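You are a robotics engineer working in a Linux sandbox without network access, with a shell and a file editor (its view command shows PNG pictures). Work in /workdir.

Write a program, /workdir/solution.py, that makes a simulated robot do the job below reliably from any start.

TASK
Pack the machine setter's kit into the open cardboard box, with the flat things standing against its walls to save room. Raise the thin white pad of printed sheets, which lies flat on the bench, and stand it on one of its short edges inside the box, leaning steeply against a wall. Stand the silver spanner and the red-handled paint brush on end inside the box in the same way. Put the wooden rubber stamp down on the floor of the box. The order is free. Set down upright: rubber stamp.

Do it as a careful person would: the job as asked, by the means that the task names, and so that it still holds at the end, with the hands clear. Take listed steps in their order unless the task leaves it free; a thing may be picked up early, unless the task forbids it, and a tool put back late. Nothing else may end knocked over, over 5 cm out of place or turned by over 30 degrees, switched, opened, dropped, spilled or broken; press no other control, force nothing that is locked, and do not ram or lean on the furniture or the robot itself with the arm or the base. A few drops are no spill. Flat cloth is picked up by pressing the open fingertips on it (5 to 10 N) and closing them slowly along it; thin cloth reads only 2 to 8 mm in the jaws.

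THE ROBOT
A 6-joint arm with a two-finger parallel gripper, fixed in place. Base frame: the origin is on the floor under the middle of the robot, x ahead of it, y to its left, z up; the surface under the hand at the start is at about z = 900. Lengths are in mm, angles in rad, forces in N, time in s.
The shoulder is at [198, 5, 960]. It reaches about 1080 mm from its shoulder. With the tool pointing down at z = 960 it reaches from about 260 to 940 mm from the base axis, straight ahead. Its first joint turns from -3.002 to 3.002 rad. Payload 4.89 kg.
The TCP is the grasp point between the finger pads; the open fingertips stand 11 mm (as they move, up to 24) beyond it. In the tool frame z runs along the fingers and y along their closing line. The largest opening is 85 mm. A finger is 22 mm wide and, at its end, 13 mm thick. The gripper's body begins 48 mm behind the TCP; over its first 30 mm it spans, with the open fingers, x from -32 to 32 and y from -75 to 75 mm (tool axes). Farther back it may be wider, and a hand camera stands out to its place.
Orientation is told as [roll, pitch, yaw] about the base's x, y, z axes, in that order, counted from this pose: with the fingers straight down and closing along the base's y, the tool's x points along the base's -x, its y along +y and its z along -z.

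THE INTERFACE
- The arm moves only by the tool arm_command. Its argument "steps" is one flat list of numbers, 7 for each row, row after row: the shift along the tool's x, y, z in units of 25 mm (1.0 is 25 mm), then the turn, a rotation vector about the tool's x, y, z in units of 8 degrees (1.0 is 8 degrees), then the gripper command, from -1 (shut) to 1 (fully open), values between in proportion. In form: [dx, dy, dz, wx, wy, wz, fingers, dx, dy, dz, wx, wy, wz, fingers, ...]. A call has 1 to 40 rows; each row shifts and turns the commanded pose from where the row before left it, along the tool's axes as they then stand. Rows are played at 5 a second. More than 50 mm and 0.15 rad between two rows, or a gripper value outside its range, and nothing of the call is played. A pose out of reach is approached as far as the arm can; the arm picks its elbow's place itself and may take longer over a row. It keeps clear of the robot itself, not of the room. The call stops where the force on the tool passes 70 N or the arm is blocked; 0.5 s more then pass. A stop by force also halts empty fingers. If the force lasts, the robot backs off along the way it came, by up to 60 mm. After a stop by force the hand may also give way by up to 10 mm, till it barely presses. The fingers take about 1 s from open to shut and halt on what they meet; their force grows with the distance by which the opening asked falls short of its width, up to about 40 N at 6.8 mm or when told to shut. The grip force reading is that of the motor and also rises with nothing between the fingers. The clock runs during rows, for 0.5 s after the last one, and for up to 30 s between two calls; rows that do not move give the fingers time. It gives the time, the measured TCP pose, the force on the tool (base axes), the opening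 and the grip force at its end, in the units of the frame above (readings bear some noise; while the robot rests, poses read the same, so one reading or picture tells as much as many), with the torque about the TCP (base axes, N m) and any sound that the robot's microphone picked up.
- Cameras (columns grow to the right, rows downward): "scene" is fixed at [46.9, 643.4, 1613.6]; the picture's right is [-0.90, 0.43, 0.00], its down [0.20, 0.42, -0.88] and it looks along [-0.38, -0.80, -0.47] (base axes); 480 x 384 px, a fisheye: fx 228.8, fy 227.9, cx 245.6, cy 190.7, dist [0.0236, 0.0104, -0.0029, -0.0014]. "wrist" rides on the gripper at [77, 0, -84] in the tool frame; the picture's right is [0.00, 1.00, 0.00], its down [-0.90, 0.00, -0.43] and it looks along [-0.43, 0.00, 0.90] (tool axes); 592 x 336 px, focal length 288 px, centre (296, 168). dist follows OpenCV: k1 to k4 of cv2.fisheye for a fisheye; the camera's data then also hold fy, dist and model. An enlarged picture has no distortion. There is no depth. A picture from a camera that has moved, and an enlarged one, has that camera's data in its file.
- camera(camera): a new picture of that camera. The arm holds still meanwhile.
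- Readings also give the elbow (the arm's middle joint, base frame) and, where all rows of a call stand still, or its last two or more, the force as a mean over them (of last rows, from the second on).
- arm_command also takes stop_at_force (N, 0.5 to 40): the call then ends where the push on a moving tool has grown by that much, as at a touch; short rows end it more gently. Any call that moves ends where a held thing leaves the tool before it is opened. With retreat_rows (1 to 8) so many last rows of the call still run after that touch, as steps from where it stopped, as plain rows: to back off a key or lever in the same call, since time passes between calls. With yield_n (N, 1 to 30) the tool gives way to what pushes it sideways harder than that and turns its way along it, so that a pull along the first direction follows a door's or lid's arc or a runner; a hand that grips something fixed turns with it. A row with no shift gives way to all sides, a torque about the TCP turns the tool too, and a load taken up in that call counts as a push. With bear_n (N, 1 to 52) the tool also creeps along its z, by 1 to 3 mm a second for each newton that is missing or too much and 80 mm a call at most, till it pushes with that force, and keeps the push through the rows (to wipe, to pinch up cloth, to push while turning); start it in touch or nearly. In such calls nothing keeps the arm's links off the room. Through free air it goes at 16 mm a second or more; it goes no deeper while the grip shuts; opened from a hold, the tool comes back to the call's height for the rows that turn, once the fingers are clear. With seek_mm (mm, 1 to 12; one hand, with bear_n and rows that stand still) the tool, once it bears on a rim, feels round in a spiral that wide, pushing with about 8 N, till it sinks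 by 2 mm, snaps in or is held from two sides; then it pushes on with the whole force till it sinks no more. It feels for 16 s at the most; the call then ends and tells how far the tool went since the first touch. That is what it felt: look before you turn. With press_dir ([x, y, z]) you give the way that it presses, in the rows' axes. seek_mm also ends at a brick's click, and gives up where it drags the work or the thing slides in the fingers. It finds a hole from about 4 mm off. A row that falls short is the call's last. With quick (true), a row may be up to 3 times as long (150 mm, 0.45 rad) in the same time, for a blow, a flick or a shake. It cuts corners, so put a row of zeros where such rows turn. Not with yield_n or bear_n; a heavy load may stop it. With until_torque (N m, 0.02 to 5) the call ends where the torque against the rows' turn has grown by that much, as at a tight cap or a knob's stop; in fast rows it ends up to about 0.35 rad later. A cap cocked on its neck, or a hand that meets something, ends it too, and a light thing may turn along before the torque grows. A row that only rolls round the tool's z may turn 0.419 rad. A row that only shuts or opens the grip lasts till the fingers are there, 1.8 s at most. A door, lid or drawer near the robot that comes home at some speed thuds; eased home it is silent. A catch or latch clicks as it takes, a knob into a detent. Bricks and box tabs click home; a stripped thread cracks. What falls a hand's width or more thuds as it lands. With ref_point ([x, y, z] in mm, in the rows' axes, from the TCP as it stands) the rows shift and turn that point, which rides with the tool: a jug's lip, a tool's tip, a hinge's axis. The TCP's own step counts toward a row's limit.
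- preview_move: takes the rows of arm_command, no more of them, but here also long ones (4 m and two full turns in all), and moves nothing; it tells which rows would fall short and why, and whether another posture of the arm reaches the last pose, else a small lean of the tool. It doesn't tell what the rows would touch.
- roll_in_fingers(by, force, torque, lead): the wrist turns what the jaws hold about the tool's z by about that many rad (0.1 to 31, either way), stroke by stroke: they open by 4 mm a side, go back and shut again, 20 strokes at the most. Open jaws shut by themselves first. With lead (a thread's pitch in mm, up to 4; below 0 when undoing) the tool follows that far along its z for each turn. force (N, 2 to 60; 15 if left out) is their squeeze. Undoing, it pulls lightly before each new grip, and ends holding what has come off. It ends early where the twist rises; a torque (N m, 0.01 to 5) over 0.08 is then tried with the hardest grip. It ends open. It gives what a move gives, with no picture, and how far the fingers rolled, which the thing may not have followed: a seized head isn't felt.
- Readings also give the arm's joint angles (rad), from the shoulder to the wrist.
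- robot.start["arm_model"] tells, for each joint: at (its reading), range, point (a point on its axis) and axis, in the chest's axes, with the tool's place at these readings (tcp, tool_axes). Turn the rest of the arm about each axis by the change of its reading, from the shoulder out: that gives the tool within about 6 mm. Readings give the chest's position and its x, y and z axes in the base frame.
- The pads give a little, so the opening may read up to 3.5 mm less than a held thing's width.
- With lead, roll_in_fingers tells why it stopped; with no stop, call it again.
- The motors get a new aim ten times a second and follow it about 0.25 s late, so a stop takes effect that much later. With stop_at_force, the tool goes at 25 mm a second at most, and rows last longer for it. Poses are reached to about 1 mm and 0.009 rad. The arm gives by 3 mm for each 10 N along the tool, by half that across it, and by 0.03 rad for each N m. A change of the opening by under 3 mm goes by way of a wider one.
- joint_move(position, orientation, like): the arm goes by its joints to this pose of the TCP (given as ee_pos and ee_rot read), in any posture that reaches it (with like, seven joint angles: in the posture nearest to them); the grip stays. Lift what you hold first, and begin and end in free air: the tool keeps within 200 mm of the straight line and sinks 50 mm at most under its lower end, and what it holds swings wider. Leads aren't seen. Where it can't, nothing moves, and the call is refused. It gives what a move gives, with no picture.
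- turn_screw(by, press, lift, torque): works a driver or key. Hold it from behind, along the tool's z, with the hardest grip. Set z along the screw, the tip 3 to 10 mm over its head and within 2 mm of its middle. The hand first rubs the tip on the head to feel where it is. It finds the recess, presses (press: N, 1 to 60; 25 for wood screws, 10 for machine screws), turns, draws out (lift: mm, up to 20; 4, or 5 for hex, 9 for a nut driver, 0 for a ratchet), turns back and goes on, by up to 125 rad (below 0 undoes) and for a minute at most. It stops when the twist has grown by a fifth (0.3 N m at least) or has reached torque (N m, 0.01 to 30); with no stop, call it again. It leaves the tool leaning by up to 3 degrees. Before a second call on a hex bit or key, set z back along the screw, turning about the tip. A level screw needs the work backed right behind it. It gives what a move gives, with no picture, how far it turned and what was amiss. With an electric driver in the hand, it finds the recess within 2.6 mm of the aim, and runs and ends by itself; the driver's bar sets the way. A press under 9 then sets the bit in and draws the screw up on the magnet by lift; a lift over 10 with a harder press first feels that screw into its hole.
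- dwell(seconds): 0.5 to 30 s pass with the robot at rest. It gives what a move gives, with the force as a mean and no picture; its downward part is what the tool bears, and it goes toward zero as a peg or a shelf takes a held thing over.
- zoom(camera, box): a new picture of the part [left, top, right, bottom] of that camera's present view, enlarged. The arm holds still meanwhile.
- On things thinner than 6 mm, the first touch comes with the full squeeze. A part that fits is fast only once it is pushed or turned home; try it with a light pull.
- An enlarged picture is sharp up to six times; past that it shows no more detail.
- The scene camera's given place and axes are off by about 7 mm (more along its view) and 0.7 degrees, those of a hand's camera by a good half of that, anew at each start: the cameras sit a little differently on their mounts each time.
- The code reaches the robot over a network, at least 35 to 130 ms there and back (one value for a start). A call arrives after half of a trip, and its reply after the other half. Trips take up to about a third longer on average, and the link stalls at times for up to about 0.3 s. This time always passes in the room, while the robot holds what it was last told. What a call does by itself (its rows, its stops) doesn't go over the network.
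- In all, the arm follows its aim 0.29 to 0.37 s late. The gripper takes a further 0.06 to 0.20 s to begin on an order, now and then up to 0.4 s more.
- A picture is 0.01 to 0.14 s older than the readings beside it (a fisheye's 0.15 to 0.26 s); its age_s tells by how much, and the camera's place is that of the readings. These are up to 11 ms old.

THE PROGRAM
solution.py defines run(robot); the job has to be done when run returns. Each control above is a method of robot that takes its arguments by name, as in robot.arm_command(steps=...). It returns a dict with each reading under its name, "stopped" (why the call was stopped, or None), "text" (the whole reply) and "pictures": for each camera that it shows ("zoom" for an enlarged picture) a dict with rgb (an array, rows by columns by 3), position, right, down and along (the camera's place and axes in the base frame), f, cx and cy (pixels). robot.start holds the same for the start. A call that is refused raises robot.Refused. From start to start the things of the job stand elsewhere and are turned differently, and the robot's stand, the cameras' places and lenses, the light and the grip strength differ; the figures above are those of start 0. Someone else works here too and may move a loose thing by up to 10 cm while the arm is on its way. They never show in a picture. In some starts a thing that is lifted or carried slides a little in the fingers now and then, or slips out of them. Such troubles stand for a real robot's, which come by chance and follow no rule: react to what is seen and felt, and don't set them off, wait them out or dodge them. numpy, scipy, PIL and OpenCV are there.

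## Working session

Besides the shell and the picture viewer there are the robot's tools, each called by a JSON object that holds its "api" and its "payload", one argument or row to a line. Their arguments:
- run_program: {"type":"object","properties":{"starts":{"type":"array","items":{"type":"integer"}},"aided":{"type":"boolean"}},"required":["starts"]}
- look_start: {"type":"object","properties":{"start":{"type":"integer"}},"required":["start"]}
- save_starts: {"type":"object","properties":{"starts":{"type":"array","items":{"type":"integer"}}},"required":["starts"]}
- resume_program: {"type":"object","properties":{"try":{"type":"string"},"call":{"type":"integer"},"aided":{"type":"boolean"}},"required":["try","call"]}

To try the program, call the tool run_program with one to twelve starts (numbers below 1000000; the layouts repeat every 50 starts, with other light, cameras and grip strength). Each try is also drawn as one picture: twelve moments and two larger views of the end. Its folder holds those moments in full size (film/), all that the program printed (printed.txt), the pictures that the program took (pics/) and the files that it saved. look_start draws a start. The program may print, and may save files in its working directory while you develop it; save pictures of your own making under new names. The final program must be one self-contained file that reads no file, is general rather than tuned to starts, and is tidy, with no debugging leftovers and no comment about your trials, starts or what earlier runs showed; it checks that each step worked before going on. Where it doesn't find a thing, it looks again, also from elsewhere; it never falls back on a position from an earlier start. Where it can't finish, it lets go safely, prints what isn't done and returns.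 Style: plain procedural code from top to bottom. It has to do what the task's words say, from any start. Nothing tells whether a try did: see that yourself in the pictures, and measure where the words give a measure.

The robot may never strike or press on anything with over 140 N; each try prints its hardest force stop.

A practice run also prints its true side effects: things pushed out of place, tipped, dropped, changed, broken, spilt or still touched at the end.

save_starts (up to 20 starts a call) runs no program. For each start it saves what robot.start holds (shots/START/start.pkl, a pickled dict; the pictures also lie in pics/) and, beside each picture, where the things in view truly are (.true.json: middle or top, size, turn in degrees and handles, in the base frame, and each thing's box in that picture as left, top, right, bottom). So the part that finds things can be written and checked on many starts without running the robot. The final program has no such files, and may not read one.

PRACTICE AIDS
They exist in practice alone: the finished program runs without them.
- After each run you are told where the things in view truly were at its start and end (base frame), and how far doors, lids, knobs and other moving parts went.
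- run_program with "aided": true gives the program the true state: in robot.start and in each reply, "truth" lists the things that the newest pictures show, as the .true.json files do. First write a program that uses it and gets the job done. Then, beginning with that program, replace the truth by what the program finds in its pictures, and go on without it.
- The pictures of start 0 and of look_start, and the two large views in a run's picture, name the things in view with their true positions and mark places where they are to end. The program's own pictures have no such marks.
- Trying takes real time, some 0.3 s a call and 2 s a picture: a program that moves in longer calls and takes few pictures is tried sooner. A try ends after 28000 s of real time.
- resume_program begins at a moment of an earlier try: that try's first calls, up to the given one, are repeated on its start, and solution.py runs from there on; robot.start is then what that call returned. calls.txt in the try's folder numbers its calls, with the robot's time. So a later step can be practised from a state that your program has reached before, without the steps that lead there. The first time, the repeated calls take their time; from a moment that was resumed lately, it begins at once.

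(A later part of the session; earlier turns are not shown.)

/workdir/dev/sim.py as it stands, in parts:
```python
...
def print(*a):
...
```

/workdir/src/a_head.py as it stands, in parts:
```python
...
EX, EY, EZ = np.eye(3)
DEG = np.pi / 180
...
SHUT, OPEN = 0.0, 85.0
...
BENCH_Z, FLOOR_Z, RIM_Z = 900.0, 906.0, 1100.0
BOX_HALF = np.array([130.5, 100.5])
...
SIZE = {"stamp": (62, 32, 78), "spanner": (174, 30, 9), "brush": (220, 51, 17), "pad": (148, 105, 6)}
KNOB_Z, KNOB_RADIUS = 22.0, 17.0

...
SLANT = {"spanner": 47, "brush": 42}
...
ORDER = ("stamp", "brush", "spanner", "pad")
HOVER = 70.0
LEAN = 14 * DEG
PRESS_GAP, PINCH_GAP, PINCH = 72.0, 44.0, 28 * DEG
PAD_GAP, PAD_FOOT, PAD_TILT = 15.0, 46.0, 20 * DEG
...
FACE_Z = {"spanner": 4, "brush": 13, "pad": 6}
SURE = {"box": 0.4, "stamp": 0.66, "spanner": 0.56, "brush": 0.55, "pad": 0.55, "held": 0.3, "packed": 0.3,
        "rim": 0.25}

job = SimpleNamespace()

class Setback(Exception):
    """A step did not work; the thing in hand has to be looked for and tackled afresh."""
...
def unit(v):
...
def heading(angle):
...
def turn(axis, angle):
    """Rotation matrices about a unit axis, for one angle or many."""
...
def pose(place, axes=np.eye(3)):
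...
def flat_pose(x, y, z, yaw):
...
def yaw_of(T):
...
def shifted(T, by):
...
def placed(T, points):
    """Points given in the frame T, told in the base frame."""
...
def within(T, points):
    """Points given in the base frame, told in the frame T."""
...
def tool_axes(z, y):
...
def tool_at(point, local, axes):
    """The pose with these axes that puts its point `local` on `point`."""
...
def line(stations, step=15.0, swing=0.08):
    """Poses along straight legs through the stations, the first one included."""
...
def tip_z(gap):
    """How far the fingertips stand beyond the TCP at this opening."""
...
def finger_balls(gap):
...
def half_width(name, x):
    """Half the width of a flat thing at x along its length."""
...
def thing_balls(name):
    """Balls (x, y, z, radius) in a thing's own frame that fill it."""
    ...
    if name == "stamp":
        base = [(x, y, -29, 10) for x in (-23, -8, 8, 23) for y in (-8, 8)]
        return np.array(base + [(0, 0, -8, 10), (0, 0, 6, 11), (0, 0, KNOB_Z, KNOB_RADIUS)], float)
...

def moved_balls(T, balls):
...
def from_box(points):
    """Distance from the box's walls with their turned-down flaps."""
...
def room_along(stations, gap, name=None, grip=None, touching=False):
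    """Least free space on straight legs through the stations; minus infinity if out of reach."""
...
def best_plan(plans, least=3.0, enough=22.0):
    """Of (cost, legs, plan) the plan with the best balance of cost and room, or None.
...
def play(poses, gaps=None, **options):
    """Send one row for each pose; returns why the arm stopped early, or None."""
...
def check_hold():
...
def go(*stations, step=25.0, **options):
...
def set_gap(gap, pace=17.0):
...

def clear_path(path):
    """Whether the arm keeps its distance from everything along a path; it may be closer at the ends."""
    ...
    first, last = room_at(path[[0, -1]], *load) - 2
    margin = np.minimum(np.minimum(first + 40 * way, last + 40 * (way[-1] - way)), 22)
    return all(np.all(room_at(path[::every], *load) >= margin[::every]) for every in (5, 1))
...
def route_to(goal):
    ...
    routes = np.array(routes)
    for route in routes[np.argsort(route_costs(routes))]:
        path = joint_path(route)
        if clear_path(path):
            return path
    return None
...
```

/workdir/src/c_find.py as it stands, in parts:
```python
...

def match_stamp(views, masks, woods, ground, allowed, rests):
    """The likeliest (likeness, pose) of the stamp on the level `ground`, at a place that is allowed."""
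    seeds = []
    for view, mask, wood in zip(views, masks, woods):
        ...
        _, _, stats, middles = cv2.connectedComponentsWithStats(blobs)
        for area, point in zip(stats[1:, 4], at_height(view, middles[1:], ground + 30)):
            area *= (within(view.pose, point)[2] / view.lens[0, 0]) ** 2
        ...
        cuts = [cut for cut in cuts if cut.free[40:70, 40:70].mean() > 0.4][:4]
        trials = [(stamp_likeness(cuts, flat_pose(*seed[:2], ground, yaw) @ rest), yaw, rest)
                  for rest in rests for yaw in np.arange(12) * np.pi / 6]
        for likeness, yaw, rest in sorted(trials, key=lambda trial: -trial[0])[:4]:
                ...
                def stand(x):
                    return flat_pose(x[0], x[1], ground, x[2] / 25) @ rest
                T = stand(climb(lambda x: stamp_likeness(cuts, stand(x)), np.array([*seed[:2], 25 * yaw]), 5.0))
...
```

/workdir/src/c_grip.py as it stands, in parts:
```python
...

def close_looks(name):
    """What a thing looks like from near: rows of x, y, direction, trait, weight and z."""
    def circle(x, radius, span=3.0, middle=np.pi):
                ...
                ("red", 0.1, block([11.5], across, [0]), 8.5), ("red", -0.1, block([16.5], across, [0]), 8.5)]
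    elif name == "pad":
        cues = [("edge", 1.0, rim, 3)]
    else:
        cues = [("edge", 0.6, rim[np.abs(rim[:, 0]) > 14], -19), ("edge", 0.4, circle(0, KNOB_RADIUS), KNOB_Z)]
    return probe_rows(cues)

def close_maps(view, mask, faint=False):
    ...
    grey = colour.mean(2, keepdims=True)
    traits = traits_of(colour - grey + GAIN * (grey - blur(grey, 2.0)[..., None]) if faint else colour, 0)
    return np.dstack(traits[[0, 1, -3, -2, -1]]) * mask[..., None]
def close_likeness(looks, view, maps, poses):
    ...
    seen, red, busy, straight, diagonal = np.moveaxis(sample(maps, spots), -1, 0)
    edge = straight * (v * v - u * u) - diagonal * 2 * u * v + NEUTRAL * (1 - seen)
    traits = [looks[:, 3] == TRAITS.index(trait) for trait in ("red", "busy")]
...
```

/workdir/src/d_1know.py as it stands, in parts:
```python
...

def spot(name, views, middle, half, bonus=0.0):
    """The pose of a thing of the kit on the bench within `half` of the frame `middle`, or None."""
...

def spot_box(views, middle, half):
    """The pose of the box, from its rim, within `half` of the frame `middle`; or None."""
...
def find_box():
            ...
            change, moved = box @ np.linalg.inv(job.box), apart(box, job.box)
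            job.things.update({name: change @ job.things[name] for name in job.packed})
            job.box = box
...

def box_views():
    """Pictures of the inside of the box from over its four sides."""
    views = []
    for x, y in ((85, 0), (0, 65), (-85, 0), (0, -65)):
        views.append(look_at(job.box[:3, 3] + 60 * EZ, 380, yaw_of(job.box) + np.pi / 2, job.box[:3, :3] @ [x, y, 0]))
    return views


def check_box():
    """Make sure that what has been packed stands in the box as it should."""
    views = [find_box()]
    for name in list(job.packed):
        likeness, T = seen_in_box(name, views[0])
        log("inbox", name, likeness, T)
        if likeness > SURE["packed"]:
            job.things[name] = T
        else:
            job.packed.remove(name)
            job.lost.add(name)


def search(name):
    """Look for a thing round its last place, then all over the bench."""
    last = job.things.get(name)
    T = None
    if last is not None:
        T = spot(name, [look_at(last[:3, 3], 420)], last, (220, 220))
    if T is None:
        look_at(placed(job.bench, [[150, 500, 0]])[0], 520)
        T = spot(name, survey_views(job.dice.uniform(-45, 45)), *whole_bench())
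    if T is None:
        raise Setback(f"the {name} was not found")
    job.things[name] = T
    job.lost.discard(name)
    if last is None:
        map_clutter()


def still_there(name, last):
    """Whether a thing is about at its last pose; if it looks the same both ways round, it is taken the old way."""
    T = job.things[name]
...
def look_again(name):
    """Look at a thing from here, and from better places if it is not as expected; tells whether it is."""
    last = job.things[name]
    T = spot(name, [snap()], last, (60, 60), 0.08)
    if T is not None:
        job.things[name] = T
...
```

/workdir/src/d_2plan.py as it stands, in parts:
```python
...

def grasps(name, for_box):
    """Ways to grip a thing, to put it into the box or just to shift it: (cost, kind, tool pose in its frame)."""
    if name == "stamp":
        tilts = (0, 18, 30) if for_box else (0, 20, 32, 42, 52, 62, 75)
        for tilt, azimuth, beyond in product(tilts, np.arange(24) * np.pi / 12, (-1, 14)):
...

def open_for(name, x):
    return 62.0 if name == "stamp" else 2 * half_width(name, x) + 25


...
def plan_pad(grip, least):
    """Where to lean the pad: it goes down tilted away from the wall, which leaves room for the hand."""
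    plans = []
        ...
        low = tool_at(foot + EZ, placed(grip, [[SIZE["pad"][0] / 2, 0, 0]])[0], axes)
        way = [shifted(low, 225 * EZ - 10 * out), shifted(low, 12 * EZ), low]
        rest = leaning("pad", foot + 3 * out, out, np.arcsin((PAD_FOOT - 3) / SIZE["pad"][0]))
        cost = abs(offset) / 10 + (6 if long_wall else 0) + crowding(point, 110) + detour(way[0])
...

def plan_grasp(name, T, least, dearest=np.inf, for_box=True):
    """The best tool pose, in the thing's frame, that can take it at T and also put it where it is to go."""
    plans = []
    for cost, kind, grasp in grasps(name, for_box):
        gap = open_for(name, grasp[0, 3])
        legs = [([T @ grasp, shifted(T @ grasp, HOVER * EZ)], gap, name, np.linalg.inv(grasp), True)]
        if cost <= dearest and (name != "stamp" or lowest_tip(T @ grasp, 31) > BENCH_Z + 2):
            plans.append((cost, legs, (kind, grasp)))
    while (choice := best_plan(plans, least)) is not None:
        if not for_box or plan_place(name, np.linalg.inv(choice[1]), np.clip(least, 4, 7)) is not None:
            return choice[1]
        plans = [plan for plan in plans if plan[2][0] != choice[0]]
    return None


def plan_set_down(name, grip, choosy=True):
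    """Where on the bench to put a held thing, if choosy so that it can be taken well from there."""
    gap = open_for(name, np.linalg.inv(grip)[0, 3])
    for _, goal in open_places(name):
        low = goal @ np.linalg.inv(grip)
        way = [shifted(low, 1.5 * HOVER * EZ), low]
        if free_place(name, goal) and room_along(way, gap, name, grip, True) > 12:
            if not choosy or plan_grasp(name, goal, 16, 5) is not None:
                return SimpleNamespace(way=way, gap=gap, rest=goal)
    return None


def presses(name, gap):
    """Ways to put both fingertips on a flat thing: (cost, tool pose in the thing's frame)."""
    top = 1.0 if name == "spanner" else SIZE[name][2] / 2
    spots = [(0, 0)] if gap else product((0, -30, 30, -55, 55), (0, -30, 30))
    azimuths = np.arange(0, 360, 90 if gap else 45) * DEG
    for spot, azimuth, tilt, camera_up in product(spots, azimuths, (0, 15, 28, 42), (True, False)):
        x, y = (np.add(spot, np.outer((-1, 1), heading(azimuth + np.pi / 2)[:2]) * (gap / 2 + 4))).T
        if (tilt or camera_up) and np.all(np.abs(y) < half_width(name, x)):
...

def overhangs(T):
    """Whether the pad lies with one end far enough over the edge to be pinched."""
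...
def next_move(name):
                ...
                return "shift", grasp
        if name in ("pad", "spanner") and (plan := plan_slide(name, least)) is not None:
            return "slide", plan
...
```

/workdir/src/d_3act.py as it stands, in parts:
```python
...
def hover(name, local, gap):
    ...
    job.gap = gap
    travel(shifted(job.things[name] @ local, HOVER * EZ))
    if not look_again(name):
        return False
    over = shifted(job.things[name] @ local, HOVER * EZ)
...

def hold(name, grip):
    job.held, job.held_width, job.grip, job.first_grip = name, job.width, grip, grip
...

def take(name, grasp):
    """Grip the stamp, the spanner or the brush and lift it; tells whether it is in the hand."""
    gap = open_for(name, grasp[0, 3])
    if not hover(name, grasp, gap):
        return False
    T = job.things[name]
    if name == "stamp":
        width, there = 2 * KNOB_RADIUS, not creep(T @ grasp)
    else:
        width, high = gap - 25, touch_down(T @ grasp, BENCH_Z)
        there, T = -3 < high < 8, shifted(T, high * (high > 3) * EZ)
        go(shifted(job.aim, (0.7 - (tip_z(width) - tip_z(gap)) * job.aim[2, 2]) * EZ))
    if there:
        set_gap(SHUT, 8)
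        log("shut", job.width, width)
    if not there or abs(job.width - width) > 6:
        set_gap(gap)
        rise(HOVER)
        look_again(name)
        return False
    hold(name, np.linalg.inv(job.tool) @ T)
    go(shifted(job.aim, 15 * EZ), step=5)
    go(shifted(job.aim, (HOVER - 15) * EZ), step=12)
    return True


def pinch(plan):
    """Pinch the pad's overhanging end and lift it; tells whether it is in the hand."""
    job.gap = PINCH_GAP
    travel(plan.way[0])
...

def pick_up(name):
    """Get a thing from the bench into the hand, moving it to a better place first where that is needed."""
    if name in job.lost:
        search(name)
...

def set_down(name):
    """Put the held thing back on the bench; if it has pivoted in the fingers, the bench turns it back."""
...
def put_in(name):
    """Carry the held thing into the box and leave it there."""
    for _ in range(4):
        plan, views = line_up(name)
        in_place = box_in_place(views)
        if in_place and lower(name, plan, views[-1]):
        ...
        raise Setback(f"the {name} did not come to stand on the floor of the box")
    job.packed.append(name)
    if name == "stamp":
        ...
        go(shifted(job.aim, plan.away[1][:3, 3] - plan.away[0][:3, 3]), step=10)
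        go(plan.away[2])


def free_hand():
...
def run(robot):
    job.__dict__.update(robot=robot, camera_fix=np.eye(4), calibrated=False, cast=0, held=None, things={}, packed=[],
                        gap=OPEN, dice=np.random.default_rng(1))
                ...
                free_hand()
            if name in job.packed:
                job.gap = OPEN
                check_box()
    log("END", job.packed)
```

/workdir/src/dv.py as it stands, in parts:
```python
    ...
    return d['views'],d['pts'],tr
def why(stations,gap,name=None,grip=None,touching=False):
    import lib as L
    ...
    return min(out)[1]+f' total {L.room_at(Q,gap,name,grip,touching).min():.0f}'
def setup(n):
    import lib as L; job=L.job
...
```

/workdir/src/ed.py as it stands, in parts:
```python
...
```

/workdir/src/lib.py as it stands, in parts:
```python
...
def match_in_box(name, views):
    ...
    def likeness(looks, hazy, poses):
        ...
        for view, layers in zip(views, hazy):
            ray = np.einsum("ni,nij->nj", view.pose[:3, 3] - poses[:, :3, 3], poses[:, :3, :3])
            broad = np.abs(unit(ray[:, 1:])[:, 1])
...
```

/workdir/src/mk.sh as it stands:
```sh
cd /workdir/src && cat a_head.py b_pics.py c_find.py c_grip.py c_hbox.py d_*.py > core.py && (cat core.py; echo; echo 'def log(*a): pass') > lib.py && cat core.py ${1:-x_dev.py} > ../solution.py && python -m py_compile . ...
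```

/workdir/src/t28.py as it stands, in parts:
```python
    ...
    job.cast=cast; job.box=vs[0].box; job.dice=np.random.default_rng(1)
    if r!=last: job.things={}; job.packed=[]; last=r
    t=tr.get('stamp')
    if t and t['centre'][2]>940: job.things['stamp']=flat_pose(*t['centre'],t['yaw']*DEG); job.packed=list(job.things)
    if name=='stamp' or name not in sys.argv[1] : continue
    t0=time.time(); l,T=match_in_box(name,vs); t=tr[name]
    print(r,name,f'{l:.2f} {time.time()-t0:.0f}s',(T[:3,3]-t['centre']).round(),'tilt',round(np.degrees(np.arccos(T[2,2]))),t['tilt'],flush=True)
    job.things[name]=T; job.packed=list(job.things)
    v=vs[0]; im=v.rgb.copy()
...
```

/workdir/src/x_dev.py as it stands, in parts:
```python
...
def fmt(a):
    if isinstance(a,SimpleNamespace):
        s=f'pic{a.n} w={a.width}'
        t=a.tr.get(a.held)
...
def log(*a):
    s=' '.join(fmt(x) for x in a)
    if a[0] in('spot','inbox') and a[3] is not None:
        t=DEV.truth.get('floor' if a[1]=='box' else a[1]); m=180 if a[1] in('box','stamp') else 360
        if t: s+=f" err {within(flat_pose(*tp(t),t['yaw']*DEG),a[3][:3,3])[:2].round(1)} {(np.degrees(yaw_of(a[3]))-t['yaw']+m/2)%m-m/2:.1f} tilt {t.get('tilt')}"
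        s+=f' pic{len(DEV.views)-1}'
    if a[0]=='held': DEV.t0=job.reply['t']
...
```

View /workdir/tmp.png

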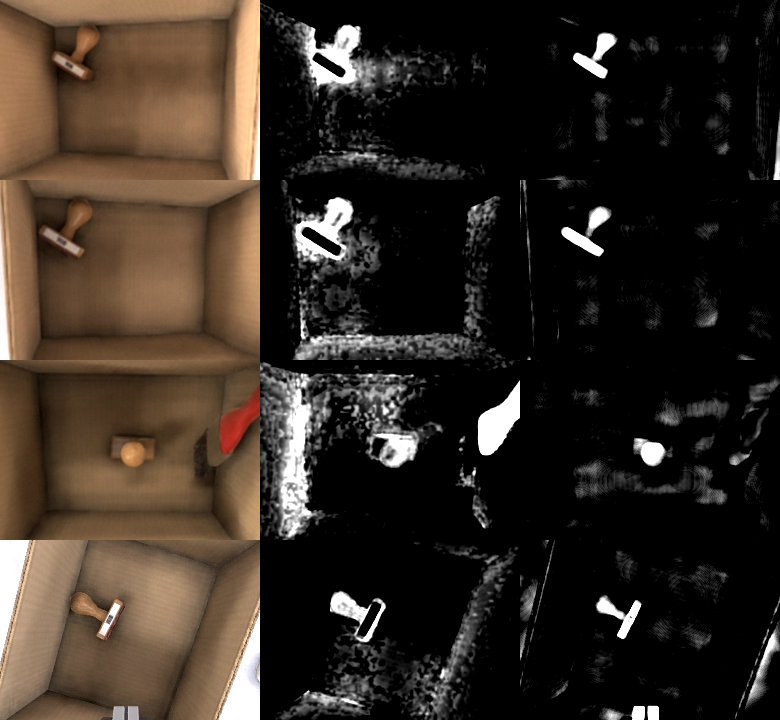

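```bash
cd /workdir/src; python - <<'E'
from ed import edit
edit('c_grip.py',
('''def close_looks(name):
    """What a thing looks like from near: rows of x, y, direction, trait, weight and z."""''',
'''def close_looks(name, rest=np.eye(3)):
    """What a thing looks like from near: rows of x, y, direction, trait, weight and z; the stamp may be tipped by `rest`."""'''),
('''        cues = [("edge", 0.6, rim[np.abs(rim[:, 0]) > 14], -19), ("edge", 0.4, circle(0, KNOB_RADIUS), KNOB_Z)]
''','''        corners, knob = block((-31, 31), (-16, 16), (-37, -19)) @ rest.T, KNOB_Z * rest[:, 2]
        top = corners[np.argsort(corners[:, 2])[4:]]
        rim[:, :2] = rim[:, :2] * np.ptp(top[:, :2], axis=0) / SIZE[name][:2] + top[:, :2].mean(0)
        cues = [("edge", 0.6, rim[np.linalg.norm(rim[:, :2] - knob[:2], axis=1) > 21], top[:, 2].mean()),
                ("edge", 0.4, circle(0, KNOB_RADIUS) + knob * [1, 1, 0], knob[2])]
'''),("GAIN * (grey","3.5 * (grey"),("NEUTRAL *","0.25 *"))
edit('a_head.py',('''        "rim": 0.25}
''','''        "rim": 0.25}
SURE_IN_BOX = {"stamp": 0.45, "spanner": 0.36, "brush": 0.36, "pad": 0.45}
'''))
E
cat > c_hbox.py <<'E'


def in_box(T, margin=0.0):
    return np.all(np.abs(within(job.box, T[:3, 3])[:2]) < BOX_HALF + margin)


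def resting_in_box(balls, numbers):
    """Poses in which a body rests within the box's walls, for rows of x, y, yaw, pitch, roll and lift."""
    x, y, yaw, pitch, roll, lift = numbers.T
    axes = turn(EZ, yaw) @ turn(EY, pitch) @ turn(EX, roll)
    points = balls[:, :3] @ np.swapaxes(axes, 1, 2)
    low, high = (points - balls[:, 3:]).min(1), (points + balls[:, 3:]).max(1)
    slack = BOX_HALF + np.maximum(high[:, 2:] - low[:, 2:] - 190, 0) / 2 + 3
    place = np.clip(np.column_stack([x, y]), -slack - low[:, :2], slack - high[:, :2])
    return job.box @ pose(np.column_stack([place, FLOOR_Z - BENCH_Z - low[:, 2] + np.maximum(lift, 0)]), axes)


def into_box(view, but):
    """Mask of the pixels that show the inside of the box, without its creases and what is packed but one thing."""
    corners = block(*np.outer(BOX_HALF + 1, (-1, 1)), (FLOOR_Z - BENCH_Z, RIM_Z - BENCH_Z))
    mask = np.zeros_like(view.free)
    blot(mask, view, placed(job.box, corners), 1)
    spots = np.int32(pixels(view, placed(job.box, corners)))
    for a, b in zip(*np.nonzero((corners[:, None] != corners).sum(2) == 1)):
        cv2.line(mask, spots[a], spots[b], 0, 9)
    for name in job.packed - {but}:
        balls = moved_balls(job.things[name], thing_balls(name))
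        radii = (balls[:, 3] + 7) * view.lens[0, 0] / within(view.pose, balls[:, :3])[:, 2]
        for spot, radius in zip(pixels(view, balls[:, :3]), radii):
            cv2.circle(mask, np.int32(spot), int(radius), 0, -1)
    return mask * view.free


def unpropped(balls, poses):
    """A cost for standing steeply without leaning on a wall."""
    points = placed(np.linalg.inv(job.box) @ poses, balls[:, :3])
    upper = points[..., 2] > points[..., 2].mean(1, keepdims=True)
    free = np.where(upper, (BOX_HALF - np.abs(points[..., :2])).min(-1) - balls[:, 3], 50).min(1)
    return 0.005 * np.maximum(free - 3, 0) * ramp(poses[:, 2, 3] - FLOOR_Z, 52, 65)


def match_in_box(name, views, rest):
    """The likeliest (likeness, pose) of a thing anywhere in the box: many guesses, bred on ever sharper maps."""
    maps = [close_maps(view, into_box(view, name), True) for view in views]
    looks, balls = close_looks(name, rest), thing_balls(name)
    balls = moved_balls(pose([0, 0, 0], rest), balls) if name == "stamp" else balls[np.abs(balls[:, 0]) > 0.7 * balls[-1, 0]]

    def likeness(probes, hazy, poses):
        total = -unpropped(balls, poses)
        for view, layers in zip(views, hazy):
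            ray = np.einsum("ni,nij->nj", view.pose[:3, 3] - poses[:, :3, 3], poses[:, :3, :3])
            broadside = np.interp(np.abs(unit(ray[:, 1:])[:, 1]), [0, 0.6], [0.3, 1])
            total = total + close_likeness(probes, view, layers, poses) * broadside / len(views)
        return total

    free = np.array([1, 1, 1] + [name != "stamp"] * 3)
    steps = np.array([1, 1, 0.015, 0.015, 0.04, 0.6])
    guesses = job.dice.uniform(-1, 1, (10000 if name == "stamp" else 100000, 6)) * [*BOX_HALF, np.pi, 1.57, 1.57, 0] * free
    guesses[:, 3:5] *= job.dice.uniform(size=(len(guesses), 2)) < [0.7, 0.4]
    for haze, every, kept in ((5, 8, 1500), (4, 6, 800), (3, 4, 400), (2, 1, 200), (1.5, 1, 100), (1, 1, 40), (0.6, 1, 10)):
        hazy = [blur(layers, haze) for layers in maps]
        probes = looks[looks[:, 4] > 0][::every] if every > 1 else looks
        scores = np.concatenate([likeness(probes, hazy, resting_in_box(balls, part))
                                 for part in np.array_split(guesses, len(guesses) // 1000 + 1)])
        best = guesses[np.argsort(-scores)]
        best = best[np.sort(np.unique(np.round(best / (2 * haze * steps)), axis=0, return_index=True)[1])[:kept]]
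        guesses = np.vstack([best] + [best + job.dice.normal(0, haze * steps, best.shape) * free for _ in range(6000 // kept)])
    return scores.max(), resting_in_box(balls, best[:1])[0] @ pose([0, 0, 0], rest)
E
python - <<'E'
from ed import edit
edit('d_1know.py',
(("def spot(name","def spot_box("),'''def match_on_bench(name, views, middle, half, bonus=0.0):
    """The likeliest (likeness, pose) of a thing of the kit on the bench within `half` of the frame `middle`."""
    masks = [beside_box(view) for view in views]
    if name == "stamp":
        def allowed(point):
            return on_bench(point, -10) and np.all(np.abs(within(middle, point)[:2]) < np.add(half, 20))
        return match_stamp(views, masks, allowed)
    plane = flat_pose(*middle[:2, 3], BENCH_Z + FACE_Z[name], yaw_of(middle))
    likeness, T = match(looks_of(name), views, masks, plane, half, bonus)
    T[2, 3] = BENCH_Z + SIZE[name][2] / 2
    closer = spanner_both_ways(views[0], T) if name == "spanner" and len(views) == 1 and likeness > 0.3 else []
    return max(closer, key=lambda entry: entry[0], default=(likeness, T))


def spot(name, views, middle, half, bonus=0.0, doubt=1.0):
    """The pose of a thing on the bench, or None; with doubt under 1 a poorer likeness will do."""
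    likeness, T = match_on_bench(name, views, middle, half, bonus)
    log("spot", name, likeness, T)
    return T if likeness > SURE[name] * doubt else None


def spot_in_box(name, views, doubt=1.0):
    """The pose of a thing in the box, or None."""
    rests = [rest[:3, :3] for rest in STAMP_RESTS] if name == "stamp" else [np.eye(3)]
    likeness, T = max((match_in_box(name, views, rest) for rest in rests), key=lambda entry: entry[0])
    log("deep", name, likeness, T, *views)
    return T if likeness > SURE_IN_BOX[name] * doubt else None


'''),
("for name in job.packed})","for name, T in job.things.items() if in_box(T)})"),("{name: change @ job.things[name] ","{name: change @ T "),
(("def box_views():","def still_there("),'''def box_views():
    """Pictures of the inside of the box from over its four sides."""
    return [look_at(job.box[:3, 3] + 60 * EZ, 380, yaw_of(job.box) + np.pi / 2, job.box[:3, :3] @ [x, y, 0])
            for x, y in ((85, 0), (0, 65), (-85, 0), (0, -65))]


def record(name, T):
    """Note where a thing was seen, and whether it counts as packed there."""
    job.things[name] = T
    job.lost.discard(name)
    job.packed.discard(name)
    if in_box(T) and (T[2, 2] > 0.98 if name == "stamp" else abs(T[2, 0]) > np.sin(STEEP)):
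        job.packed.add(name)


def check_box():
    """Make sure that what has been packed still stands as it should; what has fallen shows well on the floor."""
    view, views = find_box(), None
    for name in [name for name in ORDER if name in job.packed]:
        likeness, T = seen_in_box(name, view)
        log("inbox", name, likeness, T)
        if likeness < SURE["packed"]:
            views = views or box_views()
            T = spot_in_box(name, views)
        if T is not None:
            record(name, T)


def look_round(name, place):
    """The pose of a thing on the bench round a place, or None; the camera keeps to the side away from the box."""
    aside = unit((place[:3, 3] - job.box[:3, 3]) * [1, 1, 0]) * job.dice.uniform(0, 90) * in_box(place, 150)
    return spot(name, [look_at(place[:3, 3], 420, aside=aside)], place, (220, 220))


def sightings(name):
    """Poses of a thing, or None, from one place to look after the other."""
    last, views = job.things.get(name), None
    if last is not None and not in_box(last):
        yield look_round(name, flat_pose(*last[:3, 3], yaw_of(last)))
    if last is not None and in_box(last, 200):
        check_box()
        views = box_views()
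        yield spot_in_box(name, views)
    look_at(placed(job.bench, [[150, 500, 0]])[0], 520)
    likeliest = spot(name, survey_views(job.dice.uniform(-45, 45)), *whole_bench(), doubt=0.5)
    if likeliest is not None:
        yield look_round(name, flat_pose(*likeliest[:3, 3], yaw_of(likeliest)))
    if last is not None:
        yield spot_in_box(name, views or box_views(), 0.8)


def search(name):
    """Look for a thing round its last place, in the box and all over the bench."""
    new = name not in job.things
    job.lost.add(name)
    T = next((T for T in sightings(name) if T is not None), None)
    if T is None:
        raise Setback(f"the {name} was not found")
    record(name, T)
    if new:
        map_clutter()


'''),
('''    last = job.things[name]
    T = spot(name, [snap()], last, (60, 60), 0.08)
''','''    last = job.things[name]
    T = None if in_box(last) else spot(name, [snap()], last, (60, 60), 0.08)
'''))
edit('c_find.py',
('''def match_stamp(views, masks, woods, ground, allowed, rests):
    """The likeliest (likeness, pose) of the stamp on the level `ground`, at a place that is allowed."""
''','''def match_stamp(views, masks, allowed):
    """The likeliest (likeness, pose) of the stamp on the bench, at a place that is allowed."""
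    woods = [warmth(blur(log_colour(view), 0.7)) for view in views]
'''),("middles[1:], ground + 30","middles[1:], BENCH_Z + 30"),("flat_pose(*seed[:2], ground, yaw)","flat_pose(*seed[:2], BENCH_Z, yaw)"),("for rest in rests for","for rest in STAMP_RESTS for"),("x[1], ground, x[2]","x[1], BENCH_Z, x[2]"))
edit('a_head.py',("LEAN = 14 * DEG","LEAN, STEEP = 14 * DEG, 66 * DEG"))
edit('d_3act.py',("job.packed.append(name)","job.packed.add(name)"),("packed=[],","packed=set(), lost=set(),"))
edit('x_dev.py',("a[0] in('spot','inbox') and","a[0] in('spot','inbox','deep') and"),("""        s+=f' pic{len(DEV.views)-1}'""","""        if t and a[0]!='spot': s+=f" my {np.degrees(np.arccos(a[3][2,2])):.0f} dz {a[3][2,3]-tp(t)[2]:.0f}"
        s+=f' pic{len(DEV.views)-1}'"""),("s=f'pic{a.n} w={a.width}'","s=f'pic{a.n}'"))
edit('t28.py',("job.packed=[]; last","job.packed=set(); last"),("t['yaw']*DEG); job.packed=list(job.things)","t['yaw']*DEG); job.packed=set(job.things)"),("=T; job.packed=list(job.things)","=T; job.packed=set(job.things)"),
("if name=='stamp' or name not in sys.argv[1] : continue","if sys.argv[1]=='stamp': name='stamp'\n    if name not in sys.argv[1]: continue"),
("l,T=match_in_box(name,vs); t=tr[name]","R=[match_in_box(name,vs,r[:3,:3]) for r in STAMP_RESTS[:3 if name=='stamp' else 1]]; l,T=max(R,key=lambda e:e[0]); t=tr.get(name,dict(centre=0,tilt=-1)); print([round(e[0],2).item() for e in R],end=' ')"))
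E
sh mk.sh;  timeout 500 python t28.py stamp
```

```text
[0.58, 0.24, 0.32] 100 stamp 0.58 10s [1. 0. 0.] tilt 0 0
[0.63, 0.23, 0.33] 100 stamp 0.63 12s [ 1. -1.  0.] tilt 0 0
[0.6, 0.32, 0.3] 100 stamp 0.60 11s [-0. -1.  0.] tilt 0 0
[0.26, 0.49, 0.3] 102 stamp 0.49 11s [ 1. -4.  3.] tilt 89 89
[0.34, 0.47, 0.31] 102 stamp 0.47 10s [ 2. -4.  3.] tilt 89 89
[0.36, 0.44, 0.34] 102 stamp 0.44 11s [ 0. -4.  3.] tilt 89 89
[0.36, 0.48, 0.31] 102 stamp 0.48 12s [ 0. -4.  3.] tilt 89 89
[0.61, 0.24, 0.31] 103 stamp 0.61 10s [-1.  1.  0.] tilt 0 0
[0.62, 0.23, 0.35] 103 stamp 0.62 10s [-0.  2.  0.] tilt 0 0
[0.36, 0.24, 0.31] 103 stamp 0.36 10s [-3.  1.  0.] tilt 0 0
[0.67, 0.25, 0.32] 104 stamp 0.67 10s [-0.  1.  0.] tilt 0 0
[0.66, 0.24, 0.38] 104 stamp 0.66 10s [-0.  2.  0.] tilt 0 0
[0.31, 0.3, 0.35] 104 stamp 0.35 10s [-18.  73. -13.] tilt 103 0
[0.3, 0.29, 0.29] 105 stamp 0.30 10s [105. 630.   6.] tilt 0 0
[0.3, 0.28, 0.29] 105 stamp 0.30 10s [107. 628.   6.] tilt 0 0
[0.33, 0.32, 0.31] 105 stamp 0.33 10s [172. 505.   6.] tilt 0 0
```

```bash
cd /workdir/src; cat > v10.py <<'E'
from dv import *
from lib import *
D=pickle.load(open('/workdir/data/inbox.pkl','rb')); rows=[]; job.packed=set()
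d=dump('129'); X=[D[3][2][n] for n in (0,2)]+[d['views'][19]]
for v in X:
    t=v.tr['stamp']; F=flat_pose(*t['centre'],t['yaw']*DEG); k=5
    W=plane_map(v,F@pose([0,0,12]))@np.array([[1/k,0,-50],[0,-1/k,50],[0,0,1]])
    im=cv2.warpPerspective(np.clip(v.rgb*1.4,0,255).astype(np.uint8),W,(100*k,100*k),flags=cv2.WARP_INVERSE_MAP|cv2.INTER_CUBIC)
    for a in range(0,100*k,10*k): im[a,::6]=(0,255,0); im[::6,a]=(0,255,0)
    rows.append(im)
cv2.imwrite('/workdir/tmp.png',np.hstack(rows)[...,::-1])
E
python v10.py
```

```text
(no output)
```

View /workdir/tmp.png

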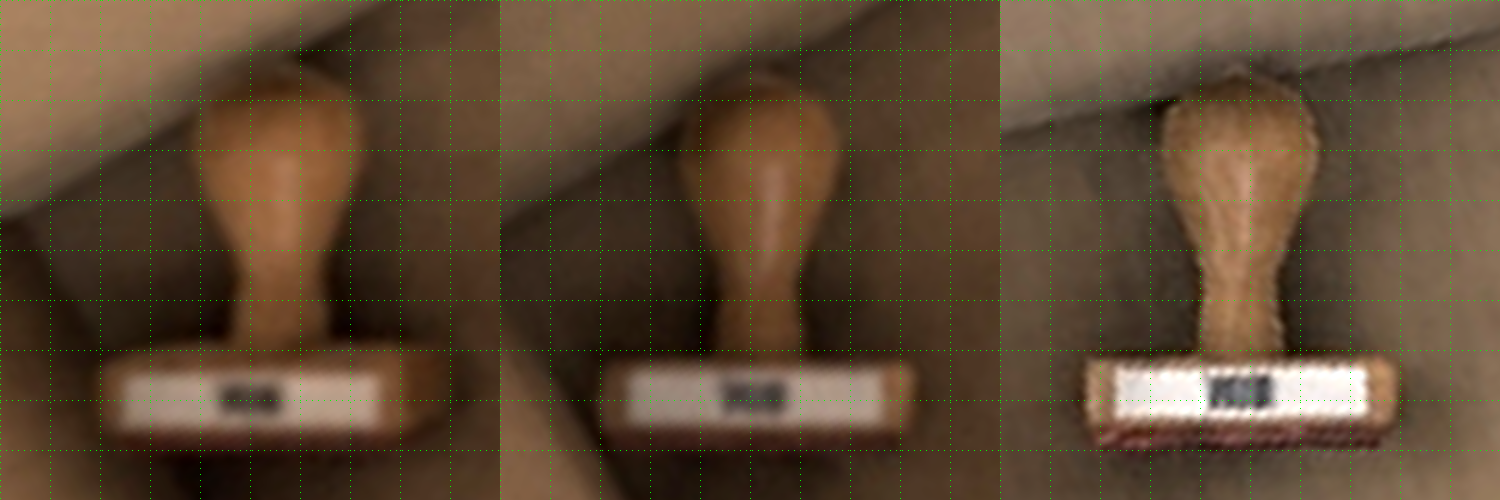

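```bash
cd /workdir/src; python - <<'E'
from ed import edit
edit('c_grip.py',("(-16, 16), (-37, -19)) @ rest.T","(-16, 16), (-36, -22)) @ rest.T"),
('''                ("edge", 0.4, circle(0, KNOB_RADIUS) + knob * [1, 1, 0], knob[2])]
''','''                ("edge", 0.4, circle(0, KNOB_RADIUS) + knob * [1, 1, 0], knob[2])]
        if rest[2, 2] < 0.5:
            way = np.arctan2(knob[1], knob[0])
            neck = [(x, side * np.interp(x, [-6, 16], [8, 15]), way + side * (1.57 + 0.3 * (x > -6)))
                    for x, side in product(range(-18, 17, 4), (-1, 1))]
            cues[1:] = [("edge", 0.15, circle(0, KNOB_RADIUS, 1.6, way) + knob * [1, 1, 0], knob[2]),
                        ("edge", 0.25, neck @ turn(EZ, way).T, 0)]
'''))
edit('a_head.py',("KNOB_Z, KNOB_RADIUS = 22.0, 17.0","KNOB_Z, KNOB_RADIUS = 22.0, 16.0"),
("for x in (-23, -8, 8, 23) for y in (-8, 8)]","for x in (-22, -7, 7, 22) for y in (-6.5, 6.5)]"),
('{"stamp": 0.45,','{"stamp": 0.42,'))
edit('d_2plan.py',
('''        tilts = (0, 18, 30) if for_box else (0, 20, 32, 42, 52, 62, 75)''','''        tilts = (0, 18, 30) if for_box else (0, 20, 32, 42, 52, 62, 75, 90, 105)'''),
('''def grasps(name, for_box):
    """Ways to grip a thing, to put it into the box or just to shift it: (cost, kind, tool pose in its frame)."""
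    if name == "stamp":
''','''def steep_grasps(name, T):
    """Ways to take a lying thing from above, between the walls of the box: (cost, kind, tool pose in its frame)."""
    places = {"stamp": [(KNOB_Z * EZ, 0)], "spanner": [(x * EX, abs(x) / 6) for x in (0, -25, 25, -45, 45)],
              "brush": [(28 * EX, 0), (-70 * EX, 3), (-38 * EX, 5)]}[name]
    length = T[:3, 2] if name == "stamp" else T[:3, 0]
    across = unit(np.cross(EZ, length))
    rolls = (0,) if name == "spanner" else (0, 12, -12, 22, -22)
    for (place, cost), pitch, roll, side in product(places, (0, 12, -12, 24, -24, 34, -34), rolls, (1, -1)):
        axes = turn(np.cross(across, EZ), roll * DEG) @ turn(across, pitch * DEG) @ tool_axes(-EZ, side * across)
        gap = open_for(name, place[0], True)
        tool = tool_at(placed(T, [place])[0], [0, 0, tip_z(gap) - 9], axes)
        tool = shifted(tool, max(FLOOR_Z + 1.5 * (name == "stamp") - lowest_tip(tool, gap), 0) * EZ)
        yield cost + abs(pitch) / 8 + abs(roll) / 2, None, np.linalg.inv(T) @ tool


def grasps(name, for_box):
    """Ways to grip a thing, to put it into the box or just to shift it: (cost, kind, tool pose in its frame)."""
    if name == "stamp":
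'''),
('''def open_for(name, x):
    return 62.0 if name == "stamp" else 2 * half_width(name, x) + 25
''','''def open_for(name, x, tight=False):
    return (62.0 if name == "stamp" else 2 * half_width(name, x) + 25) - 11 * tight


def ground_under(T):
    return FLOOR_Z if in_box(T) else BENCH_Z


def hover_over(T):
    """How high over a thing the hand comes and goes."""
    return 225.0 if in_box(T) else HOVER


def clear_of_walls(tool, gap):
    return from_box(placed(tool, finger_balls(gap)[:, :3])).min() > 6
'''),
(("def plan_grasp(","def presses("),'''def plan_grasp(name, T, least, dearest=np.inf, for_box=True):
    """The best tool pose, in the thing's frame, that can take it at T and also put it where it is to go."""
    plans, boxed = [], in_box(T)
    for cost, kind, grasp in steep_grasps(name, T) if boxed and not for_box else grasps(name, for_box):
        gap, tool = open_for(name, grasp[0, 3], boxed), T @ grasp
        if cost <= dearest and clear_of_walls(tool, gap) and (name != "stamp" or lowest_tip(tool, gap) > ground_under(T) + 1):
            legs = [([tool, shifted(tool, hover_over(T) * EZ)], gap, name, None if boxed else np.linalg.inv(grasp), True)]
            plans.append((cost, legs, (kind, grasp)))
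    while (choice := best_plan(plans, least)) is not None:
        if not for_box or plan_place(name, np.linalg.inv(choice[1]), np.clip(least, 4, 7)) is not None:
            return choice[1]
        plans = [plan for plan in plans if plan[2][0] != choice[0]]
    return None


def plan_set_down(name, grip, choosy=True):
    """Where on the bench to put a held thing, if choosy so that it can be taken well from there.

    A stamp that lay in the box is put down as it lay, and stood up with the next grip.
    """
    gap, T = open_for(name, np.linalg.inv(grip)[0, 3]), job.things[name]
    lying = name == "stamp" and in_box(T) and T[2, 2] < 0.5
    for _, goal in open_places(name):
        if lying:
            goal = pose([*goal[:2, 3], T[2, 3] - FLOOR_Z + BENCH_Z], goal[:3, :3] @ T[:3, :3])
        low = goal @ np.linalg.inv(grip)
        way = [shifted(low, 1.5 * HOVER * EZ), low]
        if free_place(name, goal) and room_along(way, gap, name, grip, True) > 9:
            if not choosy or plan_grasp(name, goal, 12, 12 if lying else 5, not lying) is not None:
                return SimpleNamespace(way=way, gap=gap, rest=goal)
    return None


'''),
('''def overhangs(T):''','''def plan_draw(name, least):
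    """How to draw a thing that lies by a wall toward the middle of the box, under the shut fingers; or None."""
    T = job.things[name]
    balls = moved_balls(T, thing_balls(name))
    inward = (job.box[:3, 3] - T[:3, 3]) * [1, 1, 0]
    plans = []
    for ball, tilt, azimuth, spin in product(balls[::3], (0, 15, 28), np.arange(8) * np.pi / 4, np.arange(4) * np.pi / 2):
        axes = slanted(heading(yaw_of(job.box) + azimuth), tilt * DEG) @ turn(EZ, spin)
        tool = tool_at(ball[:3], [0, 0, tip_z(SHUT)], axes)
        tool = shifted(tool, (ball[2] + ball[3] - lowest_tip(tool, 2)) * EZ)
        drawn = shifted(tool, 0.7 * inward)
        if ball[2] < FLOOR_Z + 35 and clear_of_walls(tool, SHUT):
            legs = [([shifted(tool, 225 * EZ), tool, drawn, shifted(drawn, 225 * EZ)], SHUT, name, None, True)]
            cost = tilt / 5 + np.linalg.norm(ball[:2] - T[:2, 3]) / 10 + (balls[:, 2].max() - ball[2]) / 2
            plans.append((cost, legs, [tool, drawn]))
    return best_plan(plans, least, 12)


def overhangs(T):'''),
('''        if name == "pad":
            if overhangs(T) and''','''        if name == "pad":
            if overhangs(T) and not in_box(T) and'''),
('''        if name in ("pad", "spanner") and (plan''','''        if in_box(T):
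            if least == 4 and name != "pad" and not in_box(T, -85) and (plan := plan_draw(name, least)) is not None:
                return "draw", plan
            continue
        if name in ("pad", "spanner") and (plan'''),
# the pad goes down leaning toward the wall
('''        way = [shifted(low, 225 * EZ - 10 * out), shifted(low, 12 * EZ), low]
''','''        high = pose(foot, turn(np.cross(EZ, out), PAD_TILT + 8 * DEG)) @ shifted(low, -foot)
        way = [shifted(high, 225 * EZ), shifted(high, 95 * EZ), shifted(low, 20 * EZ), low]
'''),
('''    """Where to lean the pad: it goes down tilted away from the wall, which leaves room for the hand."""''',
'''    """Where to lean the pad; for the last stretch it is tilted away from the wall, which leaves room for the hand."""'''))
edit('d_3act.py',
('''    travel(shifted(job.things[name] @ local, HOVER * EZ))
    if not look_again(name):
''','''    travel(shifted(job.things[name] @ local, hover_over(job.things[name]) * EZ))
    if in_box(job.things[name]):
        return True
    if not look_again(name):
'''),
('''def hold(name, grip):''','''def draw(name, way):
    """Draw a thing along the floor of the box under the fingertips, with a light touch."""
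    job.gap = SHUT
    travel(shifted(way[0], 225 * EZ))
    if abs(touch_down(way[0], lowest_tip(way[0], SHUT))) < 9:
        play(line([job.aim, job.aim, shifted(job.aim, way[1][:3, 3] - way[0][:3, 3])], 6)[1:], bear_n=3, press_dir=list(-job.aim[2, :3]))
    rise(225)
    search(name)


def hold(name, grip):'''),
(("def take(","def pinch("),'''def take(name, grasp):
    """Grip the stamp, the spanner or the brush and lift it; tells whether it is in the hand."""
    gap = open_for(name, grasp[0, 3], in_box(job.things[name]))
    if not hover(name, grasp, gap):
        return False
    T = job.things[name]
    tool, ground = T @ grasp, ground_under(T)
    width = 2 * (KNOB_RADIUS if name == "stamp" else half_width(name, grasp[0, 3]))
    if name == "stamp" or lowest_tip(tool, gap) > ground + 4:
        there = not creep(tool) or job.tool[2, 3] < tool[2, 3] + 5
    else:
        high = touch_down(tool, ground)
        there, T = -3 < high < 8, shifted(T, high * (high > 3) * EZ)
        go(shifted(job.aim, (0.7 - (tip_z(width) - tip_z(gap)) * job.aim[2, 2]) * EZ))
    if there:
        set_gap(SHUT, 8)
        log("shut", job.width, width)
    if not there or abs(job.width - width) > 6:
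        set_gap(gap)
        rise(hover_over(T))
        look_again(name)
        return False
    hold(name, np.linalg.inv(job.tool) @ T)
    go(shifted(job.aim, 15 * EZ), step=5)
    go(shifted(job.aim, (hover_over(T) - 15) * EZ), step=12)
    return True


'''),
(("def pick_up(","def set_down("),'''def pack(name):
    """Get a thing into the box, moving it to a better place first where that is needed."""
    if name in job.lost:
        search(name)
    for _ in range(9):
        if name in job.packed:
            return
        move = next_move(name)
        if move is None:
            job.lost.add(name)
            raise Setback(f"the hand has no room to take the {name}")
        kind, plan = move
        log("move", name, kind)
        if kind in ("slide", "draw"):
            (slide if kind == "slide" else draw)(name, plan)
        elif pinch(plan) if kind == "pinch" else take(name, plan):
            (set_down if kind == "shift" else put_in)(name)
    raise Setback(f"the {name} could not be gripped")


'''),
('''    """Carry the held thing into the box and leave it there."""
''','''    """Carry the held thing into the box and leave it there."""
    if name in SLANT:
        check_grip(snap())
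'''),
('''        go(plan.away[2])
''','''        go(plan.away[2])
    check_box()
'''),
('''                pick_up(name)
                put_in(name)
''','''                pack(name)
'''),('''            if name in job.packed:
                job.gap = OPEN
                check_box()
''',''))
edit('d_1know.py',('''    view, views = find_box(), None
''','''    job.gap = OPEN
    view, views = find_box(), None
'''))
E
sh mk.sh;  timeout 500 python t28.py stamp | sed -n 4,7p; sed -i 's/job.packed=\[\]/job.packed=set()/' dv.py;  sed -i 's/job.packed.append/job.packed.add/' t7.py; python t7.py 9 5 0 | cut -c1-150; grep -A12 "move stamp" ../runs/027_start105/log.txt | head -20 | cut -c1-160
```

```text
[0.27, 0.63, 0.29] 102 stamp 0.63 10s [ 2. -0.  1.] tilt 89 89
[0.34, 0.61, 0.36] 102 stamp 0.61 10s [ 1. -1.  1.] tilt 89 89
[0.36, 0.61, 0.35] 102 stamp 0.61 10s [ 1. -0.  1.] tilt 89 89
[0.37, 0.62, 0.36] 102 stamp 0.62 10s [ 0. -1.  1.] tilt 89 89
9 stamp (485.0, -508.0, 94) shift (-3, 52, 'up') (200.0, -487.0, 90) take (0, 0, 'up') place [0. 0.] 1.2
9 brush (117.0, 573.0, -87) shift (28, 0, 'up') (150.0, 493.0, -60) take (-75, 35, 'up') place [100.  -0.] 0.6
9 spanner (279.0, 581.0, 179) shift (-5, 15, 'up') (150.0, 493.0, 150) take (-57, 47, 'up') place [-0. 74.] 0.9
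9 pad (192.0, 218.0, 39) slide 72.0 (0, 0, 'up') 2 (26.0, 213.0, 0) pinch  place [-106.    0.] 0.4
5 stamp (30.0, -635.0, 132) take (0, 30, 'up') place [20.  0.] 1.4
5 brush (264.0, 400.0, -44) take (-77, 42, 'up') place [-30. -70.] 0.3
5 spanner (85.0, 782.0, 42) take (-57, 47, 'up') place [-104.    0.] 0.3
5 pad (63.0, 352.0, 12) slide 72.0 (0, 0, 'up') 2 (26.0, 367.0, 0) pinch  place [106.   0.] 0.5
0 stamp (210.0, -357.0, -118) take (0, 0, 'up') place [0. 0.] 0.2
0 brush (108.0, 455.0, 173) take (-77, 42, 'up') place [-100.   -0.] 0.3
0 spanner (117.0, 723.0, 171) shift (0, 0, 'up') (150.0, 705.0, 120) take (-57, 47, 'up') place [104.   0.] 0.8
0 pad (74.0, 294.0, -109) slide 72.0 (0, 0, 'up') 2 (26.0, 285.0, -180) pinch  place [ -0. -76.] 1.2
  75.8 move stamp take call34
  84.6 setback stamp there is no free way for the arm call35
  90.2 move stamp take call36
  90.2 setback stamp there is no free way for the arm call36
  90.2 move stamp take call36
  90.2 setback stamp there is no free way for the arm call36
  90.2 move stamp take call36
  90.2 setback stamp there is no free way for the arm call36
  90.2 move brush take call36
 115.3 OTHER cup lid [824. 220. 904.] tilt 0 nearest 585.85 pic17
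 115.3 spot brush 0.88 [593.3 400.3 908.5 y-44.0] err [-0.7 -0.3] 0.0 tilt 0 pic17
 121.7 touch -0.07
 125.6 shut 30.40 28.68
 125.6 held brush
 128.8 grip 0.86 [0.1 0.6 2.1 0.6] 3.63 pic18 w=30.4 inhand [46.4  0.5 65. ] model [46.   0.1 64.1] tilt 0 model 0
 141.2 call49 SLIP brush [45.5  0.4 65.4] -> [194.1  67.9 360.9] w 60.3 tilt 0 since 15.6 z 1328.8
 144.1 DROP brush
 148.6 MOVED brush [594. 399. 978.] -44.00 -> [429. -13. 914.] 4.00 tilt 0 pic19
 148.6 spot box 0.98 [463.0 -74.2 1100.0 y14.8] err [-0.2 -0.7] 0.8 tilt None pic19
--
```

```bash
cd /workdir/src; python - <<'E'
from ed import edit
edit('dv.py',(("def why(","def setup("),'''def why(Q,gap,name=None,grip=None,touching=False):
    import lib as L
    if Q is None: return 'unreachable'
    poses,corners=L.arm_frames(Q); links,lr=L.link_balls(corners)
    hand,tips=L.hand_balls(gap),L.finger_balls(gap)
    if grip is not None: tips=np.vstack([tips,L.moved_balls(grip,L.thing_balls(name))])
    balls=np.vstack([tips,hand]); points=np.concatenate([L.placed(poses,balls[:,:3]),links],1)
    radii=np.concatenate([balls[:,3],lr]); out=[]
    for k,f in (('bench',L.from_bench(points)),('box',L.from_box(points)),('mast',L.from_mast(points)),('other',L.from_others(points,name))):
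        f=f-radii
        if touching and k in('bench','box'): f[:,:len(tips)]=np.inf
        i,j=np.unravel_index(f.argmin(),f.shape)
        out.append((f[i,j],f"{k} {f[i,j]:.0f} row {i}/{len(Q)} {balls[j].round() if j<len(balls) else 'link%d'%(j-len(balls))} at {L.within(L.job.bench,points[i,j]).round()}"))
    return min(out)[1]+f' total {L.room_at(Q,gap,name,grip,touching).min():.0f}'
def state(r,n):
    import lib as L, glob
    f=sorted(glob.glob(f'/workdir/runs/*{r}/state{n}.pkl'))[-1]; L.job.__dict__.update(pickle.load(open(f,'rb'))); L.job.packed=set(L.job.packed)
'''))
E
python - <<'E'
from dv import *
from lib import *
state('027_start105',34)
k,g=next_move('stamp'); T=job.things['stamp']@g; print(k,T.round(2)); goal=shifted(T,70*EZ); Q=joints_for(goal[None]); print(Q.round(2),job.joints.round(2)); print(why(Q,62))
path=joint_path([job.joints,Q[0]]); print(room_at(path,85).round()); print(why(path,85))
E
```

```text
take [[ 8.0000e-01 -3.8000e-01  4.6000e-01  3.6091e+02]
 [-3.3000e-01 -9.2000e-01 -1.9000e-01 -6.3460e+02]
 [ 5.0000e-01  0.0000e+00 -8.7000e-01  9.6013e+02]
 [ 0.0000e+00  0.0000e+00  0.0000e+00  1.0000e+00]]
[[-1.48  0.34  1.61  2.22  1.11  2.12]] [-0.7   0.05  0.99  0.8   1.41  0.6 ]
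box 23 row 0/1 link32 at [-100.  -15.   49.] total 23
[86. 86. 85. 78. 72. 66. 59. 53. 47. 42. 36. 30. 26. 22. 19. 17. 15. 15.
 16. 17. 19. 21. 23.]
box 15 row 17/23 link33 at [-97.   6.  82.] total 15
```

```bash
cd /workdir/src; python - <<'E'
from ed import edit
edit('a_head.py',
("def clear_path(path):","def clear_path(path, distance):"),("(way[-1] - way)), 22)","(way[-1] - way)), distance)"),
('''    for route in routes[np.argsort(route_costs(routes))]:
        path = joint_path(route)
        if clear_path(path):
''','''    for distance, route in product((22, 12, 4), routes[np.argsort(route_costs(routes))]):
        path = joint_path(route)
        if clear_path(path, distance):
'''))
E
cat > x_drop.py <<'E'

_line_up=line_up
DROPS=None
def line_up(name):
    global DROPS
    if DROPS is None:
        rng=DEV.rng=np.random.default_rng(int(abs(job.bench[0,3])*1000)); DROPS=[str(n) for n in rng.choice(PICK,NPICK,replace=False)]
    if name not in DROPS: return _line_up(name)
    DROPS.remove(name); rng=DEV.rng
    plan=plan_place(name,job.grip,10) or plan_place(name,job.grip,3); travel(plan.way[0])
    inward=(job.box[:3,3]-(job.tool@job.grip)[:3,3])*[1,1,0]
    T=shifted(job.aim,inward*rng.uniform(*INW)+[*rng.normal(0,20,2),rng.uniform(0,25)])
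    m=(T@job.grip)[:3,3]; T=pose(m)@pose([0,0,0],Rotation.from_rotvec(rng.normal(0,0.25,3)).as_matrix())@shifted(T,-m)
    if room_along([job.aim,T],job.width,name,job.grip)>5: go(T)
    log('DROP',name,f'call{DEV.n}'); play([job.aim]*4,[60]*4); play([job.aim]*6,[0]*6); pickle.dump(state(),open(f'state{DEV.n}.pkl','wb')); log('dropped',f'call{DEV.n}'); check_hold()
PICK,NPICK,INW=['stamp','brush','spanner'],3,(0.2,1.0)
E
cat x_dev.py x_drop.py > /tmp/x.py; sh mk.sh /tmp/x.py
```

```text
(no output)
```

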